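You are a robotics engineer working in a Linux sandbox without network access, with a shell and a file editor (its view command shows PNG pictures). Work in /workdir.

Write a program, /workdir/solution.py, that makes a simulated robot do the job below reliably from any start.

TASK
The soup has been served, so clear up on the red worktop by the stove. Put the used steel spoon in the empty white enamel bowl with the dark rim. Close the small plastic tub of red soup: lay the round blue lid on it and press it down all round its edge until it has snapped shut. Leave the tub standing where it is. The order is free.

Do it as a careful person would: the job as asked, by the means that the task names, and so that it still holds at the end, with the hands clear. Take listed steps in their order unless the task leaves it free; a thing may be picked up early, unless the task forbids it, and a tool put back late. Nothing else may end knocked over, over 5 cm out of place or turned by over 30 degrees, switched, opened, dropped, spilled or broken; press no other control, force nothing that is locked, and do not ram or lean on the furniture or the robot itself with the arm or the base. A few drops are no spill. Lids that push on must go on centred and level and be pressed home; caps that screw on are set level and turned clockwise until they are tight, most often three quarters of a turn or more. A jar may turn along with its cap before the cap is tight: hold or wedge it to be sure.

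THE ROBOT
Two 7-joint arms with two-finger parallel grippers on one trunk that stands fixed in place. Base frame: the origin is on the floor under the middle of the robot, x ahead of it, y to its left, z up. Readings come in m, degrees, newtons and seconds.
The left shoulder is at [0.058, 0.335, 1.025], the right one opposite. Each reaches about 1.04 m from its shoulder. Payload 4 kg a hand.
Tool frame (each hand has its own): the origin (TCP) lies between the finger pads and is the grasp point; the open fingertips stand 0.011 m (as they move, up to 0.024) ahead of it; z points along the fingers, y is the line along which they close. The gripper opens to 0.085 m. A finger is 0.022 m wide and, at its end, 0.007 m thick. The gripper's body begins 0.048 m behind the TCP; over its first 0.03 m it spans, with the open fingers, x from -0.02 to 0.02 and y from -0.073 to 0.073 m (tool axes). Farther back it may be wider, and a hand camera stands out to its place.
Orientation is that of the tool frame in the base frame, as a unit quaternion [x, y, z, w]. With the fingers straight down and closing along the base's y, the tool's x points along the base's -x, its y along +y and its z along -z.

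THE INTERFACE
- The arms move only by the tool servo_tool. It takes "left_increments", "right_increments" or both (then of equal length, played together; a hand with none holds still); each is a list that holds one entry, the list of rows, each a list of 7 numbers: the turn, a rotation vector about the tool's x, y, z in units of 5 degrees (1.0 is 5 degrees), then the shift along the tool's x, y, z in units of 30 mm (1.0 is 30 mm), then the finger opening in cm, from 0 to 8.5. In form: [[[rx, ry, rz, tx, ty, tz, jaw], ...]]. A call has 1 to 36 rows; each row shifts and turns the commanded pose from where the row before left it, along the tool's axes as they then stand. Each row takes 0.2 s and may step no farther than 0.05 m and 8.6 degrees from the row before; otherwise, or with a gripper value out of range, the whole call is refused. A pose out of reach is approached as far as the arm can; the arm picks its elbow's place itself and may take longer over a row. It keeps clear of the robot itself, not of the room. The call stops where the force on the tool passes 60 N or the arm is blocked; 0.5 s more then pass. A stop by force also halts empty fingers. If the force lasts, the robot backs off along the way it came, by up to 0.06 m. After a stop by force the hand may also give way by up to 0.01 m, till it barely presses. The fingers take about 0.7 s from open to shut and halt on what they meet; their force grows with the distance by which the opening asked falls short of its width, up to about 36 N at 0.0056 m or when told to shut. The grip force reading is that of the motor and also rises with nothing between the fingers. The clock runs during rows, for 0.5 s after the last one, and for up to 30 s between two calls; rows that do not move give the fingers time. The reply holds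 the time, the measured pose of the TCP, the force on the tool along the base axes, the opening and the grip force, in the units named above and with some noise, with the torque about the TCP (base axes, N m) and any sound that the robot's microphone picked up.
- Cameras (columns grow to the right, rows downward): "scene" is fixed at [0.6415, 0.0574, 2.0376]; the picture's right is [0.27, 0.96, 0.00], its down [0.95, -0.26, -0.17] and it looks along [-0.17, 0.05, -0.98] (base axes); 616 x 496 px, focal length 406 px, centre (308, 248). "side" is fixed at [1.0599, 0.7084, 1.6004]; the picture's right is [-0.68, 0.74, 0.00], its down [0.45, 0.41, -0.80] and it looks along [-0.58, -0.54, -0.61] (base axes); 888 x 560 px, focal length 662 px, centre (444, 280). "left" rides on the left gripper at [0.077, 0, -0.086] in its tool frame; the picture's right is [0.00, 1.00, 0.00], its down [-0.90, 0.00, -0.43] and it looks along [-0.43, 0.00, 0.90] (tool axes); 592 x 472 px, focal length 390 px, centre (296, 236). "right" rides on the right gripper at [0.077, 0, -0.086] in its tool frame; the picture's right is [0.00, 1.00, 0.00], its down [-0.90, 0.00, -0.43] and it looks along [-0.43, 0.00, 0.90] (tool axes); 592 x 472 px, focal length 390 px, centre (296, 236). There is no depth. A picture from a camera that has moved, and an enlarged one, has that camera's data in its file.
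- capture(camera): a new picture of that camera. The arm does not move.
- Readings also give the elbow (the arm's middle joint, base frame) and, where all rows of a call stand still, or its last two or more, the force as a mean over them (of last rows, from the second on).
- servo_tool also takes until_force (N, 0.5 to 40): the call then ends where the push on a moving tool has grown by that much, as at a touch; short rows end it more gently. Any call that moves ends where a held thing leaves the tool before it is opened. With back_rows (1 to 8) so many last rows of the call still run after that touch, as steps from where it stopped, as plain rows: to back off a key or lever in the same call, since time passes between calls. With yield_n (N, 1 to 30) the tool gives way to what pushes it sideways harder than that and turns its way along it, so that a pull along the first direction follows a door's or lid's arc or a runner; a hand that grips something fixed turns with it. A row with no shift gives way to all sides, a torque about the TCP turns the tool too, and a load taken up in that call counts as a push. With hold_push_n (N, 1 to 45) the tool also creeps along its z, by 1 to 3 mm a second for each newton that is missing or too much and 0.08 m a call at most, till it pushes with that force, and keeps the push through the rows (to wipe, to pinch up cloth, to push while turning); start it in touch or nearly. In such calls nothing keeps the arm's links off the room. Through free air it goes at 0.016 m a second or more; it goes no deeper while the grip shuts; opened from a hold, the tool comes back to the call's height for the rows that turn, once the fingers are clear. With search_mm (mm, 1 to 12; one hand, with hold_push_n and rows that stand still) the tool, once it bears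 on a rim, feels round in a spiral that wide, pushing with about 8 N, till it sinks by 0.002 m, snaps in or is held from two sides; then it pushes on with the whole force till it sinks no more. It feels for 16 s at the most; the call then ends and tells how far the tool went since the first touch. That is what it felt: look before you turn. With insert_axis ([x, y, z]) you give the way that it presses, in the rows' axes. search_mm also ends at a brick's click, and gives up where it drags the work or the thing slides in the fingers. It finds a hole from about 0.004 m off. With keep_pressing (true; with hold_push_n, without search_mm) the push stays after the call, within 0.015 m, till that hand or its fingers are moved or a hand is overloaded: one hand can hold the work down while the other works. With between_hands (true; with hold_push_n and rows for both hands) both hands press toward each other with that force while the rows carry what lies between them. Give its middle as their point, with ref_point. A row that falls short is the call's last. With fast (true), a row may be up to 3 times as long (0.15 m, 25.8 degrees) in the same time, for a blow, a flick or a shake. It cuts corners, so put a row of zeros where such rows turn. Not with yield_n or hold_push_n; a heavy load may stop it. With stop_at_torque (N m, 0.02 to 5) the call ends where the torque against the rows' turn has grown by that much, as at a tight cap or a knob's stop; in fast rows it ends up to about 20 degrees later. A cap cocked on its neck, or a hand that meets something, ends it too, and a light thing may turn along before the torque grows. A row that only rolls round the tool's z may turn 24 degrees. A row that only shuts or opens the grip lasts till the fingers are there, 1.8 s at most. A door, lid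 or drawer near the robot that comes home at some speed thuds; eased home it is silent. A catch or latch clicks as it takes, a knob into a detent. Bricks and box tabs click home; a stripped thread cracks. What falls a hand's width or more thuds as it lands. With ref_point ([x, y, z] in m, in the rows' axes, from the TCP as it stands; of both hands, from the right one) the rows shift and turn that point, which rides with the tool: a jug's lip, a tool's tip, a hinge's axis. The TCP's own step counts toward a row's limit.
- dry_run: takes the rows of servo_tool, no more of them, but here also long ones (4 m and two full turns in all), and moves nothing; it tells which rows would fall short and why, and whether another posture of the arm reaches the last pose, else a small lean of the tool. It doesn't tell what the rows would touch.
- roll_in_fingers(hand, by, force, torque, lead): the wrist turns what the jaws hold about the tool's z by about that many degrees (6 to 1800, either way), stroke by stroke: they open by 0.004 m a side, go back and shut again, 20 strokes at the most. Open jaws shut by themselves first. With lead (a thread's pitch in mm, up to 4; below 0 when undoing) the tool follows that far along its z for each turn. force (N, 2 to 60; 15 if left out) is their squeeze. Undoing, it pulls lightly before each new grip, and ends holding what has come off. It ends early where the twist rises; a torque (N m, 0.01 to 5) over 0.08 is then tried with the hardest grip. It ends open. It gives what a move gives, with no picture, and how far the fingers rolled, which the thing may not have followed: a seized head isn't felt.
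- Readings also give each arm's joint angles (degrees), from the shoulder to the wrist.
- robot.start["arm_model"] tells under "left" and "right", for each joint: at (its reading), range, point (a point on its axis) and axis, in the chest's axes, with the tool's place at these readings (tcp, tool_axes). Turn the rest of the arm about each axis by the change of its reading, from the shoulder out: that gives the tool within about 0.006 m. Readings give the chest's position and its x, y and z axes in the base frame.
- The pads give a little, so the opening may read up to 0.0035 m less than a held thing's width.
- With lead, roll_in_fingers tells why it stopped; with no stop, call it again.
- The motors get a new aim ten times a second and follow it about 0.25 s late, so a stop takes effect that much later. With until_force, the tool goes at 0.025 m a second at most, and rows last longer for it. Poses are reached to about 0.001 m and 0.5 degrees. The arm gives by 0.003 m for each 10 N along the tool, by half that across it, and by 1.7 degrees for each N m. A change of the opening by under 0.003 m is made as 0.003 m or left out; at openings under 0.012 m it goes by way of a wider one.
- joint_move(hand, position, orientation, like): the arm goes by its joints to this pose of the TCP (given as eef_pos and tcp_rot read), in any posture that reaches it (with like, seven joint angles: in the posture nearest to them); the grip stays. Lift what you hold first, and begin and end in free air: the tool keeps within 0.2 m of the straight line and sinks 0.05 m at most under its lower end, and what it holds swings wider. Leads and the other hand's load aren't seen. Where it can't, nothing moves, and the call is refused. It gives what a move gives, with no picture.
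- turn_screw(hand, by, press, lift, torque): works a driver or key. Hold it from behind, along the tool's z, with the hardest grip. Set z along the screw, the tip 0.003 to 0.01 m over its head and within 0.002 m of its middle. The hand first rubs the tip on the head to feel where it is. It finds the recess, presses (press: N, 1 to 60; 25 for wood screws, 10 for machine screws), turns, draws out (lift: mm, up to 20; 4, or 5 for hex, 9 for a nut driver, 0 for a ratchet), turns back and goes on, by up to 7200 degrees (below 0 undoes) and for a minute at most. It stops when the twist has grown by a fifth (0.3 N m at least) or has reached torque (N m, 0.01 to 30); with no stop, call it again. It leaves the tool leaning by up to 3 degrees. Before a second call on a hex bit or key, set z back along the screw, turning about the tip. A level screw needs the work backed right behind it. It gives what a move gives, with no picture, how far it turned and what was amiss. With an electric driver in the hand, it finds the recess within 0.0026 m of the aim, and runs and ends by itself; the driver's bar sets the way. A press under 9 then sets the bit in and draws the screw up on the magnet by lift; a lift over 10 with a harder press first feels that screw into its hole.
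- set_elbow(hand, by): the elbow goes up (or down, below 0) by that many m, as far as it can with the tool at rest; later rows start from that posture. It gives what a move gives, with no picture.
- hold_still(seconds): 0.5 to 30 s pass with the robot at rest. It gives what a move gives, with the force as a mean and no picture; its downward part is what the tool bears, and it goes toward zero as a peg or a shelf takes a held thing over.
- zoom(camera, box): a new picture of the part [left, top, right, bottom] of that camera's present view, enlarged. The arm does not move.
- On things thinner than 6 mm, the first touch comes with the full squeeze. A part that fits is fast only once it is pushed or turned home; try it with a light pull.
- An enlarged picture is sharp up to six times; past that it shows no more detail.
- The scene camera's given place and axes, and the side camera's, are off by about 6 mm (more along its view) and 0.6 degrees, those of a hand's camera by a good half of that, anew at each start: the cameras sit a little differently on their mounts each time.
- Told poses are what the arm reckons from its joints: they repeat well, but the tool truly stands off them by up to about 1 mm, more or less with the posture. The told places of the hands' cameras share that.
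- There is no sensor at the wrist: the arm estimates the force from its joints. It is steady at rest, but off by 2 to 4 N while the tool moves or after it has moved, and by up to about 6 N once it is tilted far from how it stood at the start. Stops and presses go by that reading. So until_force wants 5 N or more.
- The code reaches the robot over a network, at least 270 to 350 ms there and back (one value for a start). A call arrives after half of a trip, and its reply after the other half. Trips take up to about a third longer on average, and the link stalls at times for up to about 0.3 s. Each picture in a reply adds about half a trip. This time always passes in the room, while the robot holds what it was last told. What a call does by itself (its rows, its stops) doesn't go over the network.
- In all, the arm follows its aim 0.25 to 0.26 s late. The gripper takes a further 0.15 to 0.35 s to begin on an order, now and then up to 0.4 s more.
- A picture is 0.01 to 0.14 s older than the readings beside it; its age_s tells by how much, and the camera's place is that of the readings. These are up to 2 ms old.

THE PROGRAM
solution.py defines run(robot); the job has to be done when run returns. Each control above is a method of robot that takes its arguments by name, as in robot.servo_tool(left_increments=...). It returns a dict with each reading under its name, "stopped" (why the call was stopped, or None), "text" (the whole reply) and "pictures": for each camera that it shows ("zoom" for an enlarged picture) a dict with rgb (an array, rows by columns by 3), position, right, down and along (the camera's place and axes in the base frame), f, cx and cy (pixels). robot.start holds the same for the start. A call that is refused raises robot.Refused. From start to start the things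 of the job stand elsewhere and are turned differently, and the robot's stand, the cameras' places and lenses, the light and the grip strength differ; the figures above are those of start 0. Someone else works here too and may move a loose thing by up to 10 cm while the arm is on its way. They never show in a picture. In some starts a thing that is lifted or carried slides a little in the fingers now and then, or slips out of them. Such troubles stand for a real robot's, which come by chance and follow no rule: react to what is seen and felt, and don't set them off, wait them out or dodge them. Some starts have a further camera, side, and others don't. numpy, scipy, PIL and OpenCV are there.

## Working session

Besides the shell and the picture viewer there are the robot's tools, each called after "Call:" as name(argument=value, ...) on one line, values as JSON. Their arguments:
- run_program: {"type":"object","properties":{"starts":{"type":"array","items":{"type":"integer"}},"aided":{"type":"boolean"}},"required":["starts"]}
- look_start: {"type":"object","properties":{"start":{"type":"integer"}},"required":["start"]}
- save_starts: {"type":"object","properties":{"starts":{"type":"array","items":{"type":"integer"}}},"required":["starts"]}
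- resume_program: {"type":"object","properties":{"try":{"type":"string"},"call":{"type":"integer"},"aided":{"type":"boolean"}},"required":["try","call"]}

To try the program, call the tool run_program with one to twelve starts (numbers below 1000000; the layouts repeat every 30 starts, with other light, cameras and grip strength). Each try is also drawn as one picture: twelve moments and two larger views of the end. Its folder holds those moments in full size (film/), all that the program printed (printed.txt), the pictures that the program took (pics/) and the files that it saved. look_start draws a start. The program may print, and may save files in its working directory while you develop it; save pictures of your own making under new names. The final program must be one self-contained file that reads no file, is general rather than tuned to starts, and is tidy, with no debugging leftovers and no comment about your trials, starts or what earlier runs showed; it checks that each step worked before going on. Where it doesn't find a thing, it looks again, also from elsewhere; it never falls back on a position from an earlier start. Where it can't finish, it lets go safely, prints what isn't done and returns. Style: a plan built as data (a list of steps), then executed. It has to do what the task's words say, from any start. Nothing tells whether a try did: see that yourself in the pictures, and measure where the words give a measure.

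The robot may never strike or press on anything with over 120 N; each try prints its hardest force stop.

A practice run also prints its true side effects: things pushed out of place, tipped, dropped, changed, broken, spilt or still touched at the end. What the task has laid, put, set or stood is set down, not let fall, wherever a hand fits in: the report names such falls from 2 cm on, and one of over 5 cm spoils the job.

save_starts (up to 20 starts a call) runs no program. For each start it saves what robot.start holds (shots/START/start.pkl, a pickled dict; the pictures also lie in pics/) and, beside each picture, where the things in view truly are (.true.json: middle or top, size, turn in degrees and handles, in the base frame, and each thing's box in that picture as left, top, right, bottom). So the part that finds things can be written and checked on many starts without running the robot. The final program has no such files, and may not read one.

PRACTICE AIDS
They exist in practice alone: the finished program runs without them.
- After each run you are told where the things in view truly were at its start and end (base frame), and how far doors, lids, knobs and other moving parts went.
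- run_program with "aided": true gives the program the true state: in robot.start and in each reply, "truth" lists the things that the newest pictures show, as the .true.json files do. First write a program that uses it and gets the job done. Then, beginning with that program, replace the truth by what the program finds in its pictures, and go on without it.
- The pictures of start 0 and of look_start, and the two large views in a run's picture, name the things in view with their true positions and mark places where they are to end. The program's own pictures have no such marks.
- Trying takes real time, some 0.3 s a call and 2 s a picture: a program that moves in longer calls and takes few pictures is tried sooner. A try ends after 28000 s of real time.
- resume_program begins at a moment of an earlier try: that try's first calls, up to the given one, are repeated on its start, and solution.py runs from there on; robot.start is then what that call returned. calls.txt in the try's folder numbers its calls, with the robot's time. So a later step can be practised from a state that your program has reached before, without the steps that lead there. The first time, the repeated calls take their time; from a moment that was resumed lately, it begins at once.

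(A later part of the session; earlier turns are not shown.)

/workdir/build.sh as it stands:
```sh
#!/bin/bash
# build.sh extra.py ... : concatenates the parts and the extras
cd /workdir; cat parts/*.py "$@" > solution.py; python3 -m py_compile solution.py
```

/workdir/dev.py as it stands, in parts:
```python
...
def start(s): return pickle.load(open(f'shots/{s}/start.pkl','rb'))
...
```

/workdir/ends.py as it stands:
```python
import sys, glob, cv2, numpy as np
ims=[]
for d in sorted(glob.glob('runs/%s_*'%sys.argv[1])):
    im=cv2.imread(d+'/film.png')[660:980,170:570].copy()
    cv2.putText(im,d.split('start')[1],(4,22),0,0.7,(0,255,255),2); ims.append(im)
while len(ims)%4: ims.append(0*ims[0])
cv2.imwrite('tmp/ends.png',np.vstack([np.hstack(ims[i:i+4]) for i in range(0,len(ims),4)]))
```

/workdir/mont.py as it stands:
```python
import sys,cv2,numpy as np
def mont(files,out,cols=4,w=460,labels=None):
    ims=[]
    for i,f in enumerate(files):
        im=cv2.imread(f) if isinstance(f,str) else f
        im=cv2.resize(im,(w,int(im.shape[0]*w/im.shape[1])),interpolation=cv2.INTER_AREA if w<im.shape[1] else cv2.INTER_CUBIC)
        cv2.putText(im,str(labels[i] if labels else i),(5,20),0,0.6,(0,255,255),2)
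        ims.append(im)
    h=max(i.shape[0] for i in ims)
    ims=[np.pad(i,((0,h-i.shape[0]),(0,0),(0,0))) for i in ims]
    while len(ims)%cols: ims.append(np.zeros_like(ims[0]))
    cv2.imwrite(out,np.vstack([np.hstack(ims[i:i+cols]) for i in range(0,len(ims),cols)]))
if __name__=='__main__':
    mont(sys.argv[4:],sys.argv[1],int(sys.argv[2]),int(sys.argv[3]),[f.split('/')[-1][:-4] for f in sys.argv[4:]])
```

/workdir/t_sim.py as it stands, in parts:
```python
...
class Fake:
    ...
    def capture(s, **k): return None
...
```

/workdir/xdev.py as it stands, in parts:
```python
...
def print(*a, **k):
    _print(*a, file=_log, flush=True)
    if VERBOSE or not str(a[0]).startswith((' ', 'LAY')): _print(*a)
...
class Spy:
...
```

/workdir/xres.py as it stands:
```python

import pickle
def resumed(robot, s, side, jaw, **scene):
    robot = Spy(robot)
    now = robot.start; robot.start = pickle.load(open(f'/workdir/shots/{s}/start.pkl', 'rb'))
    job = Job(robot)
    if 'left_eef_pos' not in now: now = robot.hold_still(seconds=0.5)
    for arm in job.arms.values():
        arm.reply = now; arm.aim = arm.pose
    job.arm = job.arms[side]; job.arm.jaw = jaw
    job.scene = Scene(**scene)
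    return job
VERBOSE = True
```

Call:
run_program(starts=[1032,1033,1034,1035,1036,1037,1038,1039,1040,1041,1042,1043])

```text
start 1032: the program ran to its end; ended at 299 s after 129 calls; force stops 0; side effects: none; picture: runs/071_start1032/film.png
truly, at the start (base frame, m): spoon middle [0.753, 0.047, 0.914], turned -51.0 degrees; enamel bowl middle [0.925, -0.055, 0.953], turned -135.0 degrees; soup tub middle [0.744, -0.212, 0.945], turned -141.0 degrees
truly, at the end (base frame, m): spoon middle [0.892, -0.054, 0.967], turned 0.0 degrees; enamel bowl middle [0.925, -0.055, 0.953], turned -135.0 degrees; soup tub middle [0.745, -0.212, 0.945], turned -141.0 degrees
truly, parts that move: front right burner knob turns from 0 (shut) to 170 (open) degrees: 0 at the start, 0 to 0 on the way, 0 at the end; stove-side top drawer slides from 0 (shut) to 410 (open) mm: 0 at the start, 0 to 0 on the way, 0 at the end; back right burner knob turns from 0 (shut) to 170 (open) degrees: 0 at the start, 0 to 0 on the way, 0 at the end; stove-side second drawer slides from 0 (shut) to 410 (open) mm: 0 at the start, 0 to 0 on the way, 0 at the end
Now: put the spoon in the bowl.
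Now: lay the lid on the tub.
Now: press the lid shut all round.
Done: put the spoon in the bowl.
Done: lay the lid on the tub.
Done: centre the lid.
Done: press the lid shut all round.

start 1033: the program ran to its end; ended at 326 s after 142 calls; force stops 0; side effects: none; picture: runs/071_start1033/film.png
truly, at the start (base frame, m): spoon middle [0.758, 0.115, 0.914], turned 47.0 degrees; enamel bowl middle [0.878, -0.02, 0.953], turned -34.0 degrees; soup tub middle [0.697, -0.211, 0.945], turned -79.0 degrees; soup tub lid middle [0.56, -0.076, 0.915], turned -135.0 degrees; shaker cap middle [0.804, -0.327, 1.04], turned -135.0 degrees
truly, at the end (base frame, m): spoon middle [0.849, -0.019, 0.965], turned -1.0 degrees; enamel bowl middle [0.878, -0.02, 0.953], turned -34.0 degrees; soup tub middle [0.698, -0.21, 0.945], turned -78.0 degrees
truly, parts that move: front right burner knob turns from 0 (shut) to 170 (open) degrees: 0 at the start, 0 to 0 on the way, 0 at the end; stove-side top drawer slides from 0 (shut) to 410 (open) mm: 0 at the start, 0 to 0 on the way, 0 at the end; back right burner knob turns from 0 (shut) to 170 (open) degrees: 0 at the start, 0 to 0 on the way, 0 at the end; stove-side second drawer slides from 0 (shut) to 410 (open) mm: 0 at the start, 0 to 0 on the way, 0 at the end; hood light switch turns from -12 (shut) to 12 (open) degrees: -12 at the start, -12 to -12 on the way, -12 at the end
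Now: put the spoon in the bowl.
That did not work: the spoon is no longer where it was.
Now: put the spoon in the bowl.
Now: lay the lid on the tub.
Now: press the lid shut all round.
Done: put the spoon in the bowl.
Done: lay the lid on the tub.
Done: centre the lid.
Done: press the lid shut all round.

start 1034: the program ran to its end; ended at 329 s after 143 calls; force stops 0; side effects: none; picture: runs/071_start1034/film.png
truly, at the start (base frame, m): spoon middle [0.74, 0.1, 0.914], turned -121.0 degrees; enamel bowl middle [0.846, -0.051, 0.953], turned 135.0 degrees; soup tub middle [0.685, -0.165, 0.945], turned -15.0 degrees; soup tub lid middle [0.559, -0.078, 0.915], turned -135.0 degrees
truly, at the end (base frame, m): spoon middle [0.814, -0.052, 0.967], turned 0.0 degrees; enamel bowl middle [0.846, -0.051, 0.953], turned 135.0 degrees; soup tub middle [0.686, -0.164, 0.945], turned -15.0 degrees; soup tub lid middle [0.686, -0.164, 0.978], turned -144.0 degrees
truly, parts that move: stove-side top drawer slides from 0 (shut) to 410 (open) mm: 0 at the start, 0 to 0 on the way, 0 at the end; front right burner knob turns from 0 (shut) to 170 (open) degrees: 0 at the start, 0 to 0 on the way, 0 at the end; back right burner knob turns from 0 (shut) to 170 (open) degrees: 0 at the start, 0 to 0 on the way, 0 at the end; stove-side second drawer slides from 0 (shut) to 410 (open) mm: 0 at the start, 0 to 0 on the way, 0 at the end
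Now: put the spoon in the bowl.
That did not work: the spoon is no longer where it was.
Now: put the spoon in the bowl.
Now: lay the lid on the tub.
Now: press the lid shut all round.
Done: put the spoon in the bowl.
Done: lay the lid on the tub.
Done: centre the lid.
Done: press the lid shut all round.

start 1035: the program ran to its end; ended at 309 s after 129 calls; force stops 0; side effects: none; picture: runs/071_start1035/film.png
truly, at the start (base frame, m): spoon middle [0.797, 0.083, 0.914], turned -30.0 degrees; enamel bowl middle [0.943, -0.087, 0.953], turned 59.0 degrees; soup tub middle [0.805, -0.24, 0.945], turned -85.0 degrees; soup tub lid middle [0.66, -0.123, 0.915], turned -135.0 degrees
truly, at the end (base frame, m): spoon middle [0.917, -0.078, 0.965], turned -20.0 degrees; enamel bowl middle [0.943, -0.087, 0.953], turned 59.0 degrees; soup tub middle [0.806, -0.239, 0.945], turned -85.0 degrees
truly, parts that move: front right burner knob turns from 0 (shut) to 170 (open) degrees: 0 at the start, 0 to 0 on the way, 0 at the end; stove-side top drawer slides from 0 (shut) to 410 (open) mm: 0 at the start, 0 to 0 on the way, 0 at the end; back right burner knob turns from 0 (shut) to 170 (open) degrees: 0 at the start, 0 to 0 on the way, 0 at the end; stove-side second drawer slides from 0 (shut) to 410 (open) mm: 0 at the start, 0 to 0 on the way, 0 at the end; end wall cabinet door turns from 0 (shut) to 95 (open) degrees: 0 at the start, 0 to 0 on the way, 0 at the end
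Now: put the spoon in the bowl.
Now: lay the lid on the tub.
Now: press the lid shut all round.
Done: put the spoon in the bowl.
Done: lay the lid on the tub.
Done: centre the lid.
Done: press the lid shut all round.

start 1036: the program ran to its end; ended at 336 s after 147 calls; force stops 0; side effects: none; picture: runs/071_start1036/film.png
truly, at the start (base frame, m): spoon middle [0.737, 0.086, 0.914], turned 18.0 degrees; enamel bowl middle [0.838, -0.039, 0.953], turned -135.0 degrees; soup tub middle [0.764, -0.18, 0.945], turned -40.0 degrees; soup tub lid middle [0.566, -0.099, 0.915], turned -135.0 degrees
truly, at the end (base frame, m): spoon middle [0.807, -0.035, 0.966], turned 3.0 degrees; enamel bowl middle [0.838, -0.039, 0.953], turned -135.0 degrees; soup tub middle [0.766, -0.179, 0.945], turned -40.0 degrees
truly, parts that move: front right burner knob turns from 0 (shut) to 170 (open) degrees: 0 at the start, 0 to 0 on the way, 0 at the end; stove-side top drawer slides from 0 (shut) to 410 (open) mm: 0 at the start, 0 to 0 on the way, 0 at the end; back right burner knob turns from 0 (shut) to 170 (open) degrees: 0 at the start, 0 to 0 on the way, 0 at the end; stove-side second drawer slides from 0 (shut) to 410 (open) mm: 0 at the start, 0 to 0 on the way, 0 at the end
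Now: put the spoon in the bowl.
Now: lay the lid on the tub.
Now: centre the lid.
Now: press the lid shut all round.
Done: put the spoon in the bowl.
Done: lay the lid on the tub.
Done: centre the lid.
Done: press the lid shut all round.

start 1037: the program ran to its end; ended at 308 s after 132 calls; force stops 0; side effects: none; picture: runs/071_start1037/film.png
truly, at the start (base frame, m): spoon middle [0.603, 0.13, 0.914], turned 169.0 degrees; enamel bowl middle [0.757, -0.028, 0.953], turned -135.0 degrees; soup tub middle [0.601, -0.182, 0.945], turned 162.0 degrees; soup tub lid middle [0.484, -0.088, 0.915], turned -135.0 degrees
truly, at the end (base frame, m): spoon middle [0.73, -0.015, 0.966], turned -19.0 degrees; enamel bowl middle [0.757, -0.028, 0.953], turned -135.0 degrees; soup tub middle [0.602, -0.182, 0.945], turned 163.0 degrees
truly, parts that move: front right burner knob turns from 0 (shut) to 170 (open) degrees: 0 at the start, 0 to 0 on the way, 0 at the end; back right burner knob turns from 0 (shut) to 170 (open) degrees: 0 at the start, 0 to 0 on the way, 0 at the end; stove-side top drawer slides from 0 (shut) to 410 (open) mm: 0 at the start, 0 to 0 on the way, 0 at the end; stove-side second drawer slides from 0 (shut) to 410 (open) mm: 0 at the start, 0 to 0 on the way, 0 at the end; end wall cabinet door turns from 0 (shut) to 95 (open) degrees: 0 at the start, 0 to 0 on the way, 0 at the end
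Now: put the spoon in the bowl.
Now: lay the lid on the tub.
Now: press the lid shut all round.
Done: put the spoon in the bowl.
Done: lay the lid on the tub.
Done: centre the lid.
Done: press the lid shut all round.

start 1038: the program ran to its end; ended at 340 s after 146 calls; force stops 0; side effects: none; picture: runs/071_start1038/film.png
truly, at the start (base frame, m): spoon middle [0.648, 0.072, 0.914], turned -147.0 degrees; enamel bowl middle [0.799, 0.009, 0.953], turned 26.0 degrees; soup tub middle [0.653, -0.159, 0.945], turned -151.0 degrees; soup tub lid middle [0.524, -0.042, 0.915], turned -135.0 degrees
truly, at the end (base frame, m): spoon middle [0.771, 0.011, 0.965], turned 2.0 degrees; enamel bowl middle [0.799, 0.009, 0.953], turned 26.0 degrees; soup tub middle [0.655, -0.153, 0.945], turned -151.0 degrees; soup tub lid middle [0.655, -0.153, 0.978], turned -141.0 degrees
truly, parts that move: stove-side top drawer slides from 0 (shut) to 410 (open) mm: 0 at the start, 0 to 0 on the way, 0 at the end; front right burner knob turns from 0 (shut) to 170 (open) degrees: 0 at the start, 0 to 0 on the way, 0 at the end; back right burner knob turns from 0 (shut) to 170 (open) degrees: 0 at the start, 0 to 0 on the way, 0 at the end; stove-side second drawer slides from 0 (shut) to 410 (open) mm: 0 at the start, 0 to 0 on the way, 0 at the end
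Now: put the spoon in the bowl.
Now: lay the lid on the tub.
Now: centre the lid.
Now: press the lid shut all round.
Done: put the spoon in the bowl.
Done: lay the lid on the tub.
Done: centre the lid.
Done: press the lid shut all round.

start 1039: the program ran to its end; ended at 483 s after 209 calls; force stops 0; side effects: none; picture: runs/071_start1039/film.png
truly, at the start (base frame, m): spoon middle [0.776, 0.135, 0.914], turned 170.0 degrees; enamel bowl middle [0.95, -0.013, 0.953], turned -41.0 degrees; soup tub middle [0.83, -0.242, 0.945], turned 118.0 degrees
truly, at the end (base frame, m): spoon middle [0.916, -0.013, 0.967], turned 0.0 degrees; enamel bowl middle [0.95, -0.013, 0.953], turned -41.0 degrees; soup tub middle [0.835, -0.236, 0.945], turned 118.0 degrees
truly, parts that move: front right burner knob turns from 0 (shut) to 170 (open) degrees: 0 at the start, 0 to 0 on the way, 0 at the end; stove-side top drawer slides from 0 (shut) to 410 (open) mm: 0 at the start, 0 to 0 on the way, 0 at the end; back right burner knob turns from 0 (shut) to 170 (open) degrees: 0 at the start, 0 to 0 on the way, 0 at the end; stove-side second drawer slides from 0 (shut) to 410 (open) mm: 0 at the start, 0 to 0 on the way, 0 at the end; end wall cabinet door turns from 0 (shut) to 95 (open) degrees: 0 at the start, 0 to 0 on the way, 0 at the end
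Now: put the spoon in the bowl.
That did not work: the spoon met something over the bowl.
Now: put the spoon in the bowl.
Now: lay the lid on the tub.
That did not work: the lid has slipped in the fingers.
Now: lay the lid on the tub.
Now: centre the lid.
Now: press the lid shut all round.
Done: put the spoon in the bowl.
Done: lay the lid on the tub.
Done: centre the lid.
Done: press the lid shut all round.

start 1040: the program ran to its end; ended at 289 s after 130 calls; force stops 0; side effects: none; picture: runs/071_start1040/film.png
truly, at the start (base frame, m): spoon middle [0.658, 0.108, 0.914], turned -172.0 degrees; enamel bowl middle [0.846, 0.046, 0.953], turned -134.0 degrees; soup tub middle [0.682, -0.133, 0.945], turned -103.0 degrees; soup tub lid middle [0.527, -0.039, 0.915], turned -135.0 degrees
truly, at the end (base frame, m): spoon middle [0.817, 0.046, 0.965], turned 0.0 degrees; enamel bowl middle [0.846, 0.046, 0.953], turned -134.0 degrees; soup tub middle [0.683, -0.132, 0.945], turned -103.0 degrees; soup tub lid middle [0.683, -0.132, 0.978], turned -140.0 degrees
truly, parts that move: front right burner knob turns from 0 (shut) to 170 (open) degrees: 0 at the start, 0 to 0 on the way, 0 at the end; stove-side top drawer slides from 0 (shut) to 410 (open) mm: 0 at the start, 0 to 0 on the way, 0 at the end; back right burner knob turns from 0 (shut) to 170 (open) degrees: 0 at the start, 0 to 0 on the way, 0 at the end; stove-side second drawer slides from 0 (shut) to 410 (open) mm: 0 at the start, 0 to 0 on the way, 0 at the end; end wall cabinet door turns from 0 (shut) to 95 (open) degrees: 0 at the start, 0 to 0 on the way, 0 at the end
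Now: put the spoon in the bowl.
Now: lay the lid on the tub.
Now: press the lid shut all round.
Done: put the spoon in the bowl.
Done: lay the lid on the tub.
Done: centre the lid.
Done: press the lid shut all round.

start 1041: the program ran to its end; ended at 416 s after 179 calls; force stops 0; side effects: none; picture: runs/071_start1041/film.png
truly, at the start (base frame, m): spoon middle [0.725, 0.058, 0.914], turned 8.0 degrees; enamel bowl middle [0.896, -0.026, 0.953], turned -135.0 degrees; soup tub middle [0.769, -0.141, 0.945], turned -127.0 degrees; soup tub lid middle [0.624, -0.086, 0.915], turned -135.0 degrees
truly, at the end (base frame, m): spoon middle [0.865, -0.025, 0.966], turned 0.0 degrees; enamel bowl middle [0.896, -0.026, 0.953], turned -135.0 degrees; soup tub middle [0.771, -0.14, 0.945], turned -127.0 degrees; soup tub lid middle [0.771, -0.14, 0.978], turned -135.0 degrees
truly, parts that move: stove-side top drawer slides from 0 (shut) to 410 (open) mm: 0 at the start, 0 to 0 on the way, 0 at the end; front right burner knob turns from 0 (shut) to 170 (open) degrees: 0 at the start, 0 to 0 on the way, 0 at the end; back right burner knob turns from 0 (shut) to 170 (open) degrees: 0 at the start, 0 to 0 on the way, 0 at the end; stove-side second drawer slides from 0 (shut) to 410 (open) mm: 0 at the start, 0 to 0 on the way, 0 at the end; end wall cabinet door turns from 0 (shut) to 95 (open) degrees: 0 at the start, 0 to 0 on the way, 0 at the end
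Now: put the spoon in the bowl.
That did not work: the fingers missed the spoon.
Now: put the spoon in the bowl.
Now: lay the lid on the tub.
Now: centre the lid.
Now: press the lid shut all round.
Done: put the spoon in the bowl.
Done: lay the lid on the tub.
Done: centre the lid.
Done: press the lid shut all round.

start 1042: the program ran to its end; ended at 313 s after 131 calls; force stops 0; side effects: none; picture: runs/071_start1042/film.png
truly, at the start (base frame, m): spoon middle [0.754, 0.075, 0.914], turned -166.0 degrees; enamel bowl middle [0.923, -0.054, 0.953], turned -135.0 degrees; soup tub middle [0.759, -0.269, 0.945], turned 159.0 degrees; soup tub lid middle [0.651, -0.114, 0.915], turned -135.0 degrees
truly, at the end (base frame, m): spoon middle [0.892, -0.054, 0.966], turned -1.0 degrees; enamel bowl middle [0.923, -0.054, 0.953], turned -135.0 degrees; soup tub middle [0.759, -0.269, 0.945], turned 159.0 degrees
truly, parts that move: stove-side top drawer slides from 0 (shut) to 410 (open) mm: 0 at the start, 0 to 0 on the way, 0 at the end; front right burner knob turns from 0 (shut) to 170 (open) degrees: 0 at the start, 0 to 0 on the way, 0 at the end; back right burner knob turns from 0 (shut) to 170 (open) degrees: 0 at the start, 0 to 0 on the way, 0 at the end; stove-side second drawer slides from 0 (shut) to 410 (open) mm: 0 at the start, 0 to 0 on the way, 0 at the end
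Now: put the spoon in the bowl.
Now: lay the lid on the tub.
Now: press the lid shut all round.
Done: put the spoon in the bowl.
Done: lay the lid on the tub.
Done: centre the lid.
Done: press the lid shut all round.

start 1043: the program ran to its end; ended at 346 s after 148 calls; force stops 0; side effects: none; picture: runs/071_start1043/film.png
truly, at the start (base frame, m): spoon middle [0.759, 0.138, 0.914], turned -95.0 degrees; enamel bowl middle [0.967, -0.07, 0.953], turned 41.0 degrees; soup tub middle [0.779, -0.254, 0.945], turned -66.0 degrees
truly, at the end (base frame, m): spoon middle [0.937, -0.059, 0.966], turned -20.0 degrees; enamel bowl middle [0.967, -0.07, 0.953], turned 41.0 degrees; soup tub middle [0.78, -0.254, 0.945], turned -66.0 degrees
truly, parts that move: front right burner knob turns from 0 (shut) to 170 (open) degrees: 0 at the start, 0 to 0 on the way, 0 at the end; stove-side top drawer slides from 0 (shut) to 410 (open) mm: 0 at the start, 0 to 0 on the way, 0 at the end; back right burner knob turns from 0 (shut) to 170 (open) degrees: 0 at the start, 0 to 0 on the way, 0 at the end; stove-side second drawer slides from 0 (shut) to 410 (open) mm: 0 at the start, 0 to 0 on the way, 0 at the end
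Now: put the spoon in the bowl.
Now: lay the lid on the tub.
Now: press the lid shut all round.
Done: put the spoon in the bowl.
Done: lay the lid on the tub.
Done: centre the lid.
Done: press the lid shut all round.
```

```bash
cd /workdir; python3 ends.py 071; d=runs/071_start1039; ls $d/pics/*.png | head -18 | xargs -n1 basename | tr '\n' ' '; sed -n 28,72p $d/calls.txt | tr '\n' ';'; grep -h -c "met something" runs/*/printed.txt | awk '{s+=$1} END{print "\nmet something, all runs:", s}'; grep -l "met something" runs/*/printed.txt
```

```text
000_left.png 000_right.png 000_scene.png 000_side.png 001_scene.png 006_left.png 012_left.png 016_left.png 031_left.png 037_left.png 041_left.png 055_left.png 060_left.png 071_left.png 085_left.png 090_left.png 099_left.png 111_left.png 28 77.0 s servo_tool;29 78.1 s servo_tool;30 79.2 s servo_tool;31 79.4 s capture;32 82.3 s servo_tool;33 83.3 s servo_tool;34 84.8 s servo_tool;35 87.6 s servo_tool;36 89.2 s servo_tool;37 90.8 s servo_tool;38 92.4 s servo_tool;39 95.0 s servo_tool;40 97.5 s joint_move;41 99.6 s servo_tool;42 99.9 s capture;43 104.9 s joint_move;44 106.7 s servo_tool;45 108.7 s servo_tool;46 109.0 s capture;47 111.3 s servo_tool;48 112.3 s servo_tool;49 114.9 s servo_tool;50 116.3 s servo_tool;51 117.5 s servo_tool;52 119.9 s servo_tool;53 124.1 s servo_tool;54 124.5 s capture;55 129.7 s servo_tool;56 137.7 s servo_tool;57 139.9 s servo_tool;58 142.9 s servo_tool;59 144.3 s servo_tool;60 145.9 s servo_tool;61 147.5 s servo_tool;62 150.0 s servo_tool;63 154.4 s joint_move;64 156.2 s servo_tool;65 156.5 s capture;66 162.3 s joint_move;67 164.1 s servo_tool;68 166.1 s servo_tool;69 166.4 s capture;70 168.6 s servo_tool;71 169.7 s servo_tool;72 172.3 s servo_tool;
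met something, all runs: 2
runs/060_start194/printed.txt
runs/071_start1039/printed.txt
```

View /workdir/tmp/ends.png

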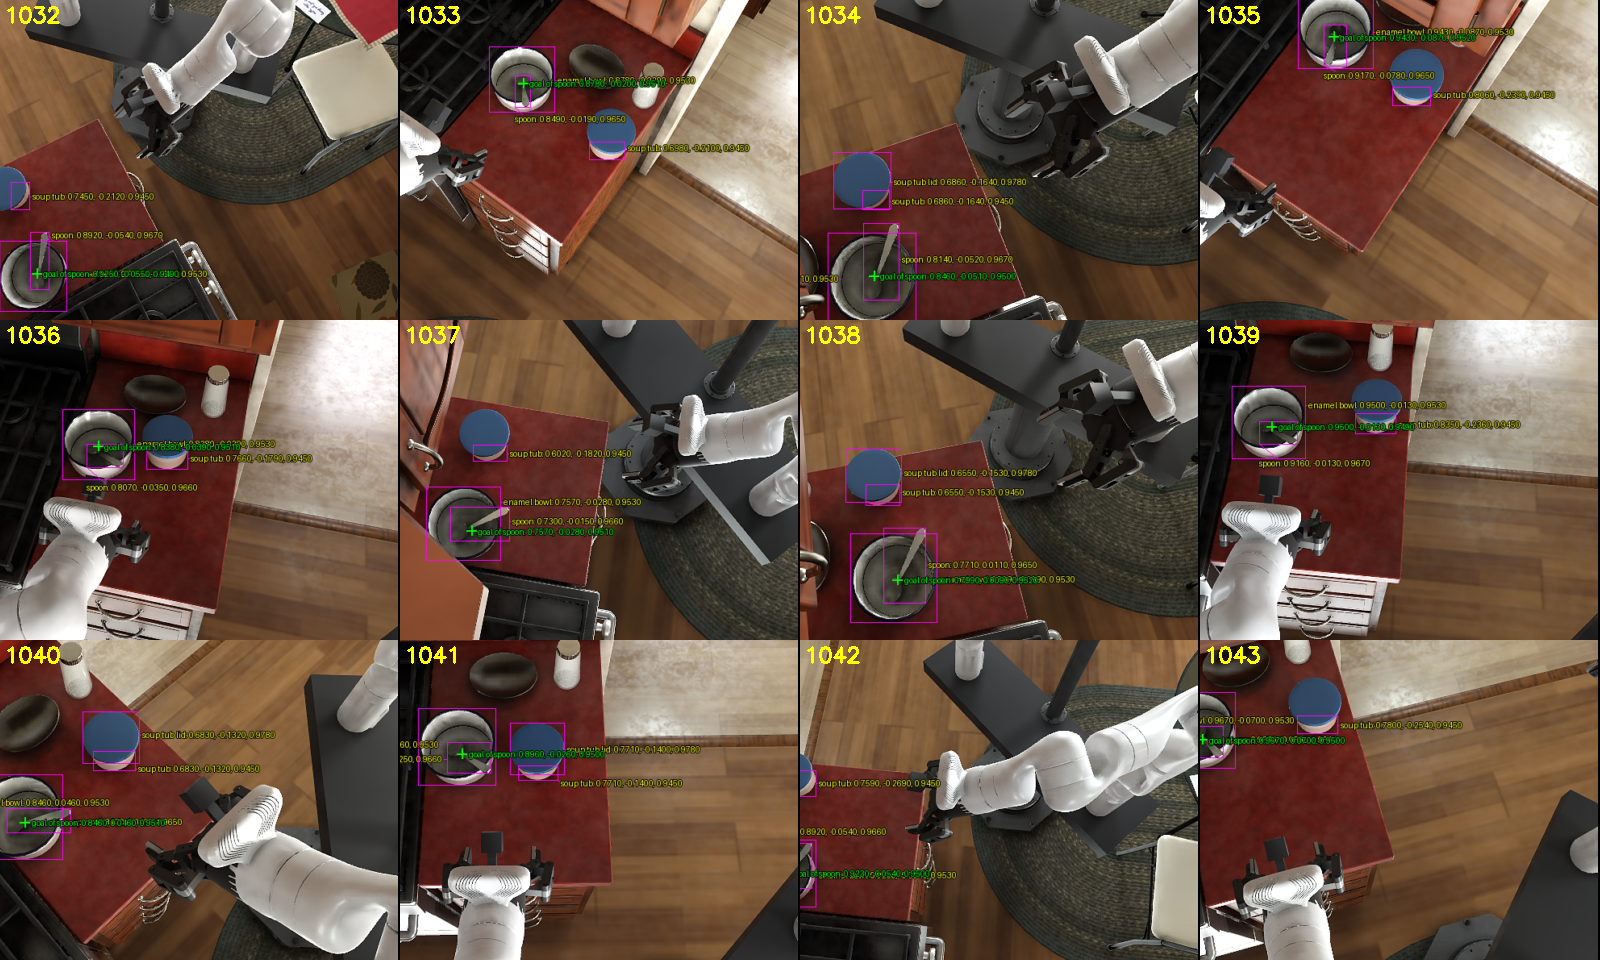

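```bash
cd /workdir; cat > x14.py <<'EOF'

SHOW = ('spoon', 'enamel bowl')
def run(robot):
    print('  stopped', str(robot.start.get('stopped'))[:60], robot.start.get('left_eef_pos'), robot.start.get('left_force'), robot.start.get('left_joint angles'))
    robot = Spy(robot)
    robot.capture(camera='left')
EOF
./build.sh xdev.py xres.py x14.py
```

```text
(no output)
```

Call:
resume_program(try="071_start1039", call=55, aided=true)

```text
start 1039: the program ran to its end; ended at 130 s after 1 calls; force stops 0; side effects: spoon is still touched; picture: runs/072_start1039/film.png
truly, at the start (base frame, m): spoon middle [0.776, 0.135, 0.914], turned 170.0 degrees; enamel bowl middle [0.95, -0.013, 0.953], turned -41.0 degrees; soup tub middle [0.83, -0.242, 0.945], turned 118.0 degrees
truly, at the end (base frame, m): spoon middle [0.919, -0.013, 0.991], turned 0.0 degrees; enamel bowl middle [0.95, -0.013, 0.953], turned -41.0 degrees; soup tub middle [0.83, -0.242, 0.945], turned 118.0 degrees; soup tub lid middle [0.706, -0.098, 0.915], turned -135.0 degrees; stove-side top drawer middle [0.796, -0.014, 0.768], slid to 0.0 (shut 0.0, open 0.41); spoon rest middle [1.056, -0.243, 0.922], turned -135.0 degrees; shaker cap middle [0.95, -0.349, 1.04], turned -135.0 degrees; sugar shaker middle [0.95, -0.349, 0.977], turned -135.0 degrees; stove-side second drawer middle [0.795, -0.014, 0.602], slid to 0.0 (shut 0.0, open 0.41); front right burner knob middle [0.799, 0.375, 0.824], turned to 0.0 degrees (shut 0.0, open 170.0)
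truly, parts that move: front right burner knob turns from 0 (shut) to 170 (open) degrees: 0 at the start, 0 to 0 on the way, 0 at the end; stove-side top drawer slides from 0 (shut) to 410 (open) mm: 0 at the start, 0 to 0 on the way, 0 at the end; back right burner knob turns from 0 (shut) to 170 (open) degrees: 0 at the start, 0 to 0 on the way, 0 at the end; stove-side second drawer slides from 0 (shut) to 410 (open) mm: 0 at the start, 0 to 0 on the way, 0 at the end
  stopped stopped in row 19 (left hand): the force on the tool changed [0.8446, -0.0129, 1.0441] [-1.0, -1.4, 5.1] [29.3, 51.9, -8.2, 47.8, -131.3, -42.5, 32.6]
  #1 capture left spoon [0.919, -0.013, 0.99] y0.0 t38 [0.932, 1.049]; bowl [0.95, -0.013, 0.953] y-41.0 t0 [0.91, 0.995]
```

```bash
cd /workdir; ./build.sh; md5sum solution.py; ls runs | tail -2; python3 mont.py tmp/m.png 2 590 runs/071_start1039/pics/071_left.png $(ls runs/072_start1039/pics/*left.png | tail -1)
```

```text
4ced90113376ac2aa418d3d3fe6631f1  solution.py
071_start1043
072_start1039
```

View /workdir/tmp/m.png

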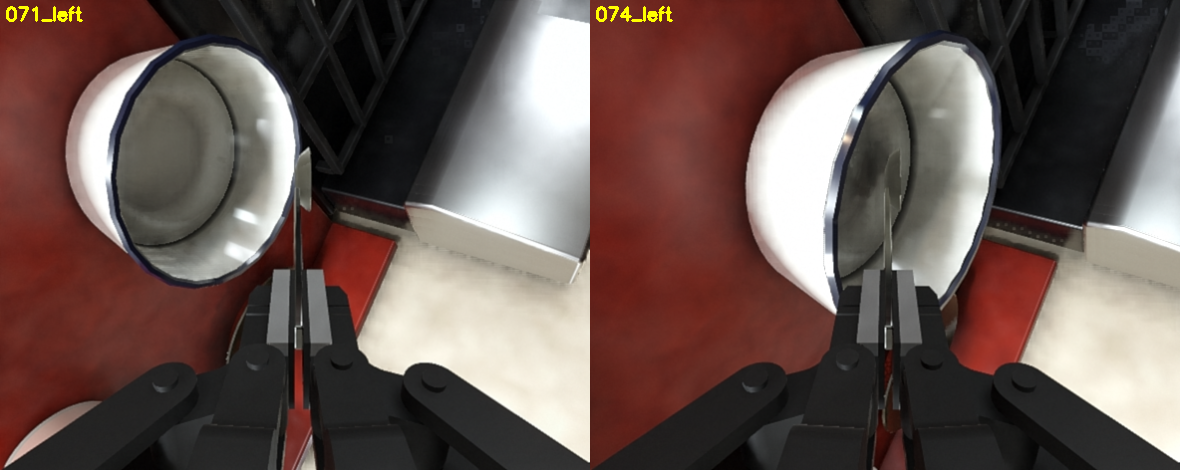

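Call:
run_program(starts=[1044,1045,1046,1047,1048,1049,1050,1051,1052,1053,1054,1055])

```text
start 1044: the program ran to its end; ended at 301 s after 130 calls; force stops 0; side effects: none; picture: runs/073_start1044/film.png
truly, at the start (base frame, m): spoon middle [0.724, 0.129, 0.914], turned 43.0 degrees; enamel bowl middle [0.933, -0.047, 0.953], turned 138.0 degrees; soup tub middle [0.74, -0.228, 0.945], turned -101.0 degrees; soup tub lid middle [0.624, -0.086, 0.915], turned -135.0 degrees
truly, at the end (base frame, m): spoon middle [0.903, -0.046, 0.966], turned 0.0 degrees; enamel bowl middle [0.933, -0.047, 0.953], turned 138.0 degrees; soup tub middle [0.742, -0.228, 0.945], turned -101.0 degrees
truly, parts that move: front right burner knob turns from 0 (shut) to 170 (open) degrees: 0 at the start, 0 to 0 on the way, 0 at the end; stove-side top drawer slides from 0 (shut) to 410 (open) mm: 0 at the start, 0 to 0 on the way, 0 at the end; back right burner knob turns from 0 (shut) to 170 (open) degrees: 0 at the start, 0 to 0 on the way, 0 at the end; stove-side second drawer slides from 0 (shut) to 410 (open) mm: 0 at the start, 0 to 0 on the way, 0 at the end
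Now: put the spoon in the bowl.
Now: lay the lid on the tub.
Now: press the lid shut all round.
Done: put the spoon in the bowl.
Done: lay the lid on the tub.
Done: centre the lid.
Done: press the lid shut all round.

start 1045: the program ran to its end; ended at 384 s after 157 calls; force stops 0; side effects: none; picture: runs/073_start1045/film.png
truly, at the start (base frame, m): spoon middle [0.846, 0.037, 0.914], turned 22.0 degrees; enamel bowl middle [0.942, -0.072, 0.953], turned -135.0 degrees; soup tub middle [0.812, -0.235, 0.945], turned -77.0 degrees
truly, at the end (base frame, m): spoon middle [0.912, -0.062, 0.966], turned -20.0 degrees; enamel bowl middle [0.942, -0.072, 0.953], turned -135.0 degrees; soup tub middle [0.817, -0.234, 0.945], turned -77.0 degrees
truly, parts that move: stove-side top drawer slides from 0 (shut) to 410 (open) mm: 0 at the start, 0 to 0 on the way, 0 at the end; front right burner knob turns from 0 (shut) to 170 (open) degrees: 0 at the start, 0 to 0 on the way, 0 at the end; stove-side second drawer slides from 0 (shut) to 410 (open) mm: 0 at the start, 0 to 0 on the way, 0 at the end; back right burner knob turns from 0 (shut) to 170 (open) degrees: 0 at the start, 0 to 0 on the way, 0 at the end; end wall cabinet door turns from 0 (shut) to 95 (open) degrees: 0 at the start, 0 to 0 on the way, 0 at the end
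Now: put the spoon in the bowl.
That did not work: the spoon is no longer where it was.
Now: put the spoon in the bowl.
Now: lay the lid on the tub.
Now: centre the lid.
Now: press the lid shut all round.
Done: put the spoon in the bowl.
Done: lay the lid on the tub.
Done: centre the lid.
Done: press the lid shut all round.

start 1046: the program ran to its end; ended at 340 s after 146 calls; force stops 0; side effects: none; picture: runs/073_start1046/film.png
truly, at the start (base frame, m): spoon middle [0.725, 0.11, 0.914], turned -103.0 degrees; enamel bowl middle [0.882, -0.013, 0.953], turned -135.0 degrees; soup tub middle [0.805, -0.176, 0.945], turned 57.0 degrees; soup tub lid middle [0.61, -0.073, 0.915], turned -135.0 degrees
truly, at the end (base frame, m): spoon middle [0.852, -0.01, 0.966], turned 0.0 degrees; enamel bowl middle [0.882, -0.013, 0.953], turned -135.0 degrees; soup tub middle [0.808, -0.175, 0.945], turned 57.0 degrees
truly, parts that move: front right burner knob turns from 0 (shut) to 170 (open) degrees: 0 at the start, 0 to 0 on the way, 0 at the end; stove-side top drawer slides from 0 (shut) to 410 (open) mm: 0 at the start, 0 to 0 on the way, 0 at the end; back right burner knob turns from 0 (shut) to 170 (open) degrees: 0 at the start, 0 to 0 on the way, 0 at the end; stove-side second drawer slides from 0 (shut) to 410 (open) mm: 0 at the start, 0 to 0 on the way, 0 at the end
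Now: put the spoon in the bowl.
Now: lay the lid on the tub.
Now: centre the lid.
Now: press the lid shut all round.
Done: put the spoon in the bowl.
Done: lay the lid on the tub.
Done: centre the lid.
Done: press the lid shut all round.

start 1047: the program ran to its end; ended at 335 s after 144 calls; force stops 0; side effects: none; picture: runs/073_start1047/film.png
truly, at the start (base frame, m): spoon middle [0.648, 0.076, 0.914], turned 35.0 degrees; enamel bowl middle [0.794, -0.029, 0.953], turned 114.0 degrees; soup tub middle [0.689, -0.255, 0.945], turned -145.0 degrees; soup tub lid middle [0.604, -0.137, 0.915], turned -135.0 degrees
truly, at the end (base frame, m): spoon middle [0.762, -0.017, 0.967], turned -20.0 degrees; enamel bowl middle [0.794, -0.029, 0.953], turned 114.0 degrees; soup tub middle [0.693, -0.254, 0.945], turned -145.0 degrees
truly, parts that move: stove-side top drawer slides from 0 (shut) to 410 (open) mm: 0 at the start, 0 to 0 on the way, 0 at the end; front right burner knob turns from 0 (shut) to 170 (open) degrees: 0 at the start, 0 to 0 on the way, 0 at the end; back right burner knob turns from 0 (shut) to 170 (open) degrees: 0 at the start, 0 to 0 on the way, 0 at the end; stove-side second drawer slides from 0 (shut) to 410 (open) mm: 0 at the start, 0 to 0 on the way, 0 at the end; end wall cabinet door turns from 0 (shut) to 95 (open) degrees: 0 at the start, 0 to 0 on the way, 0 at the end
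Now: put the spoon in the bowl.
Now: lay the lid on the tub.
Now: centre the lid.
Now: press the lid shut all round.
Done: put the spoon in the bowl.
Done: lay the lid on the tub.
Done: centre the lid.
Done: press the lid shut all round.

start 1048: the program ran to its end; ended at 356 s after 151 calls; force stops 0; side effects: none; picture: runs/073_start1048/film.png
truly, at the start (base frame, m): spoon middle [0.677, 0.12, 0.914], turned -138.0 degrees; enamel bowl middle [0.837, -0.012, 0.953], turned -135.0 degrees; soup tub middle [0.685, -0.175, 0.945], turned -44.0 degrees; soup tub lid middle [0.564, -0.072, 0.915], turned -135.0 degrees
truly, at the end (base frame, m): spoon middle [0.805, -0.012, 0.966], turned -1.0 degrees; enamel bowl middle [0.837, -0.012, 0.953], turned -135.0 degrees; soup tub middle [0.685, -0.174, 0.945], turned -44.0 degrees; soup tub lid middle [0.685, -0.174, 0.978], turned -138.0 degrees
truly, parts that move: front right burner knob turns from 0 (shut) to 170 (open) degrees: 0 at the start, 0 to 0 on the way, 0 at the end; stove-side top drawer slides from 0 (shut) to 410 (open) mm: 0 at the start, 0 to 0 on the way, 0 at the end; back right burner knob turns from 0 (shut) to 170 (open) degrees: 0 at the start, 0 to 0 on the way, 0 at the end; stove-side second drawer slides from 0 (shut) to 410 (open) mm: 0 at the start, 0 to 0 on the way, 0 at the end
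Now: put the spoon in the bowl.
That did not work: the spoon is no longer where it was.
Now: put the spoon in the bowl.
Now: lay the lid on the tub.
That did not work: the lid is no longer where it was.
Now: lay the lid on the tub.
Now: press the lid shut all round.
Done: put the spoon in the bowl.
Done: lay the lid on the tub.
Done: centre the lid.
Done: press the lid shut all round.

start 1049: the program ran to its end; ended at 334 s after 146 calls; force stops 0; side effects: none; picture: runs/073_start1049/film.png
truly, at the start (base frame, m): spoon middle [0.792, 0.054, 0.914], turned -137.0 degrees; enamel bowl middle [0.972, -0.031, 0.953], turned -135.0 degrees; soup tub middle [0.844, -0.129, 0.945], turned -45.0 degrees
truly, at the end (base frame, m): spoon middle [0.944, -0.02, 0.966], turned -18.0 degrees; enamel bowl middle [0.972, -0.031, 0.953], turned -135.0 degrees; soup tub middle [0.845, -0.129, 0.945], turned -46.0 degrees
truly, parts that move: stove-side top drawer slides from 0 (shut) to 410 (open) mm: 0 at the start, 0 to 0 on the way, 0 at the end; front right burner knob turns from 0 (shut) to 170 (open) degrees: 0 at the start, 0 to 0 on the way, 0 at the end; back right burner knob turns from 0 (shut) to 170 (open) degrees: 0 at the start, 0 to 0 on the way, 0 at the end; stove-side second drawer slides from 0 (shut) to 410 (open) mm: 0 at the start, 0 to 0 on the way, 0 at the end
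Now: put the spoon in the bowl.
Now: lay the lid on the tub.
Now: centre the lid.
Now: press the lid shut all round.
Done: put the spoon in the bowl.
Done: lay the lid on the tub.
Done: centre the lid.
Done: press the lid shut all round.

start 1050: the program ran to its end; ended at 327 s after 146 calls; force stops 0; side effects: none; picture: runs/073_start1050/film.png
truly, at the start (base frame, m): spoon middle [0.765, 0.171, 0.914], turned 73.0 degrees; enamel bowl middle [0.849, 0.031, 0.953], turned -49.0 degrees; soup tub middle [0.765, -0.14, 0.945], turned -85.0 degrees; soup tub lid middle [0.597, -0.04, 0.915], turned -135.0 degrees
truly, at the end (base frame, m): spoon middle [0.842, -0.045, 0.965], turned 2.0 degrees; enamel bowl middle [0.87, -0.048, 0.953], turned -50.0 degrees; soup tub middle [0.769, -0.139, 0.945], turned -84.0 degrees; soup tub lid middle [0.769, -0.139, 0.978], turned -133.0 degrees
truly, parts that move: front right burner knob turns from 0 (shut) to 170 (open) degrees: 0 at the start, 0 to 0 on the way, 0 at the end; stove-side top drawer slides from 0 (shut) to 410 (open) mm: 0 at the start, 0 to 0 on the way, 0 at the end; back right burner knob turns from 0 (shut) to 170 (open) degrees: 0 at the start, 0 to 0 on the way, 0 at the end; stove-side second drawer slides from 0 (shut) to 410 (open) mm: 0 at the start, 0 to 0 on the way, 0 at the end
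Now: put the spoon in the bowl.
Now: lay the lid on the tub.
Now: press the lid shut all round.
Done: put the spoon in the bowl.
Done: lay the lid on the tub.
Done: centre the lid.
Done: press the lid shut all round.

start 1051: the program ran to its end; ended at 341 s after 150 calls; force stops 0; side effects: none; picture: runs/073_start1051/film.png
truly, at the start (base frame, m): spoon middle [0.65, 0.147, 0.914], turned -128.0 degrees; enamel bowl middle [0.91, -0.04, 0.953], turned -46.0 degrees; soup tub middle [0.771, -0.2, 0.945], turned 133.0 degrees; soup tub lid middle [0.609, -0.071, 0.915], turned -135.0 degrees
truly, at the end (base frame, m): spoon middle [0.879, -0.04, 0.966], turned 0.0 degrees; enamel bowl middle [0.91, -0.04, 0.953], turned -46.0 degrees; soup tub middle [0.772, -0.2, 0.945], turned 133.0 degrees
truly, parts that move: stove-side top drawer slides from 0 (shut) to 410 (open) mm: 0 at the start, 0 to 0 on the way, 0 at the end; back right burner knob turns from 0 (shut) to 170 (open) degrees: 0 at the start, 0 to 0 on the way, 0 at the end; stove-side second drawer slides from 0 (shut) to 410 (open) mm: 0 at the start, 0 to 0 on the way, 0 at the end
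Now: put the spoon in the bowl.
Now: lay the lid on the tub.
Now: centre the lid.
Now: press the lid shut all round.
Done: put the spoon in the bowl.
Done: lay the lid on the tub.
Done: centre the lid.
Done: press the lid shut all round.

start 1052: the program ran to its end; ended at 387 s after 158 calls; force stops 0; side effects: none; picture: runs/073_start1052/film.png
truly, at the start (base frame, m): spoon middle [0.712, 0.077, 0.914], turned -105.0 degrees; enamel bowl middle [0.837, -0.116, 0.953], turned -14.0 degrees; soup tub middle [0.742, -0.327, 0.945], turned -113.0 degrees; soup tub lid middle [0.604, -0.137, 0.915], turned -135.0 degrees
truly, at the end (base frame, m): spoon middle [0.805, -0.115, 0.967], turned 0.0 degrees; enamel bowl middle [0.837, -0.116, 0.953], turned -14.0 degrees; soup tub middle [0.745, -0.322, 0.945], turned -112.0 degrees
truly, parts that move: front right burner knob turns from 0 (shut) to 170 (open) degrees: 0 at the start, 0 to 0 on the way, 0 at the end; stove-side top drawer slides from 0 (shut) to 410 (open) mm: 0 at the start, 0 to 0 on the way, 0 at the end; back right burner knob turns from 0 (shut) to 170 (open) degrees: 0 at the start, 0 to 0 on the way, 0 at the end; stove-side second drawer slides from 0 (shut) to 410 (open) mm: 0 at the start, 0 to 0 on the way, 0 at the end
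Now: put the spoon in the bowl.
That did not work: the spoon is no longer where it was.
Now: put the spoon in the bowl.
Now: lay the lid on the tub.
Now: centre the lid.
Now: press the lid shut all round.
Done: put the spoon in the bowl.
Done: lay the lid on the tub.
Done: centre the lid.
Done: press the lid shut all round.

start 1053: the program ran to its end; ended at 371 s after 157 calls; force stops 0; side effects: none; picture: runs/073_start1053/film.png
truly, at the start (base frame, m): spoon middle [0.603, 0.026, 0.914], turned 37.0 degrees; enamel bowl middle [0.841, -0.03, 0.953], turned 46.0 degrees; soup tub middle [0.757, -0.193, 0.945], turned 17.0 degrees; soup tub lid middle [0.636, -0.099, 0.915], turned -135.0 degrees
truly, at the end (base frame, m): spoon middle [0.815, -0.025, 0.965], turned 4.0 degrees; enamel bowl middle [0.844, -0.03, 0.953], turned 45.0 degrees; soup tub middle [0.762, -0.191, 0.945], turned 17.0 degrees
truly, parts that move: stove-side top drawer slides from 0 (shut) to 410 (open) mm: 0 at the start, 0 to 0 on the way, 0 at the end; stove-side second drawer slides from 0 (shut) to 410 (open) mm: 0 at the start, 0 to 0 on the way, 0 at the end; back right burner knob turns from 0 (shut) to 170 (open) degrees: 0 at the start, 0 to 0 on the way, 0 at the end
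Now: put the spoon in the bowl.
That did not work: the spoon is no longer where it was.
Now: put the spoon in the bowl.
Now: lay the lid on the tub.
Now: centre the lid.
Now: press the lid shut all round.
Done: put the spoon in the bowl.
Done: lay the lid on the tub.
Done: centre the lid.
Done: press the lid shut all round.

start 1054: the program ran to its end; ended at 315 s after 131 calls; force stops 0; side effects: none; picture: runs/073_start1054/film.png
truly, at the start (base frame, m): spoon middle [0.667, 0.145, 0.914], turned -80.0 degrees; enamel bowl middle [0.809, 0.016, 0.953], turned -45.0 degrees; soup tub middle [0.638, -0.147, 0.945], turned 50.0 degrees; soup tub lid middle [0.549, -0.011, 0.915], turned -135.0 degrees
truly, at the end (base frame, m): spoon middle [0.777, 0.016, 0.966], turned 1.0 degrees; enamel bowl middle [0.809, 0.016, 0.953], turned -45.0 degrees; soup tub middle [0.638, -0.146, 0.945], turned 50.0 degrees
truly, parts that move: front right burner knob turns from 0 (shut) to 170 (open) degrees: 0 at the start, 0 to 0 on the way, 0 at the end; stove-side top drawer slides from 0 (shut) to 410 (open) mm: 0 at the start, 0 to 0 on the way, 0 at the end; back right burner knob turns from 0 (shut) to 170 (open) degrees: 0 at the start, 0 to 0 on the way, 0 at the end; stove-side second drawer slides from 0 (shut) to 410 (open) mm: 0 at the start, 0 to 0 on the way, 0 at the end
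Now: put the spoon in the bowl.
Now: lay the lid on the tub.
Now: press the lid shut all round.
Done: put the spoon in the bowl.
Done: lay the lid on the tub.
Done: centre the lid.
Done: press the lid shut all round.

start 1055: the program ran to its end; ended at 368 s after 161 calls; force stops 0; side effects: none; picture: runs/073_start1055/film.png
truly, at the start (base frame, m): spoon middle [0.8, 0.146, 0.914], turned 150.0 degrees; enamel bowl middle [0.975, -0.034, 0.953], turned -135.0 degrees; soup tub middle [0.8, -0.243, 0.945], turned 25.0 degrees
truly, at the end (base frame, m): spoon middle [0.943, -0.022, 0.968], turned -20.0 degrees; enamel bowl middle [0.975, -0.034, 0.953], turned -135.0 degrees; soup tub middle [0.802, -0.243, 0.945], turned 25.0 degrees
truly, parts that move: front right burner knob turns from 0 (shut) to 170 (open) degrees: 0 at the start, 0 to 0 on the way, 0 at the end; stove-side top drawer slides from 0 (shut) to 410 (open) mm: 0 at the start, 0 to 0 on the way, 0 at the end; back right burner knob turns from 0 (shut) to 170 (open) degrees: 0 at the start, 0 to 0 on the way, 0 at the end; stove-side second drawer slides from 0 (shut) to 410 (open) mm: 0 at the start, 0 to 0 on the way, 0 at the end; end wall cabinet door turns from 0 (shut) to 95 (open) degrees: 0 at the start, 0 to 0 on the way, 0 at the end
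Now: put the spoon in the bowl.
That did not work: the spoon is no longer where it was.
Now: put the spoon in the bowl.
Now: lay the lid on the tub.
Now: press the lid shut all round.
Done: put the spoon in the bowl.
Done: lay the lid on the tub.
Done: centre the lid.
Done: press the lid shut all round.
```

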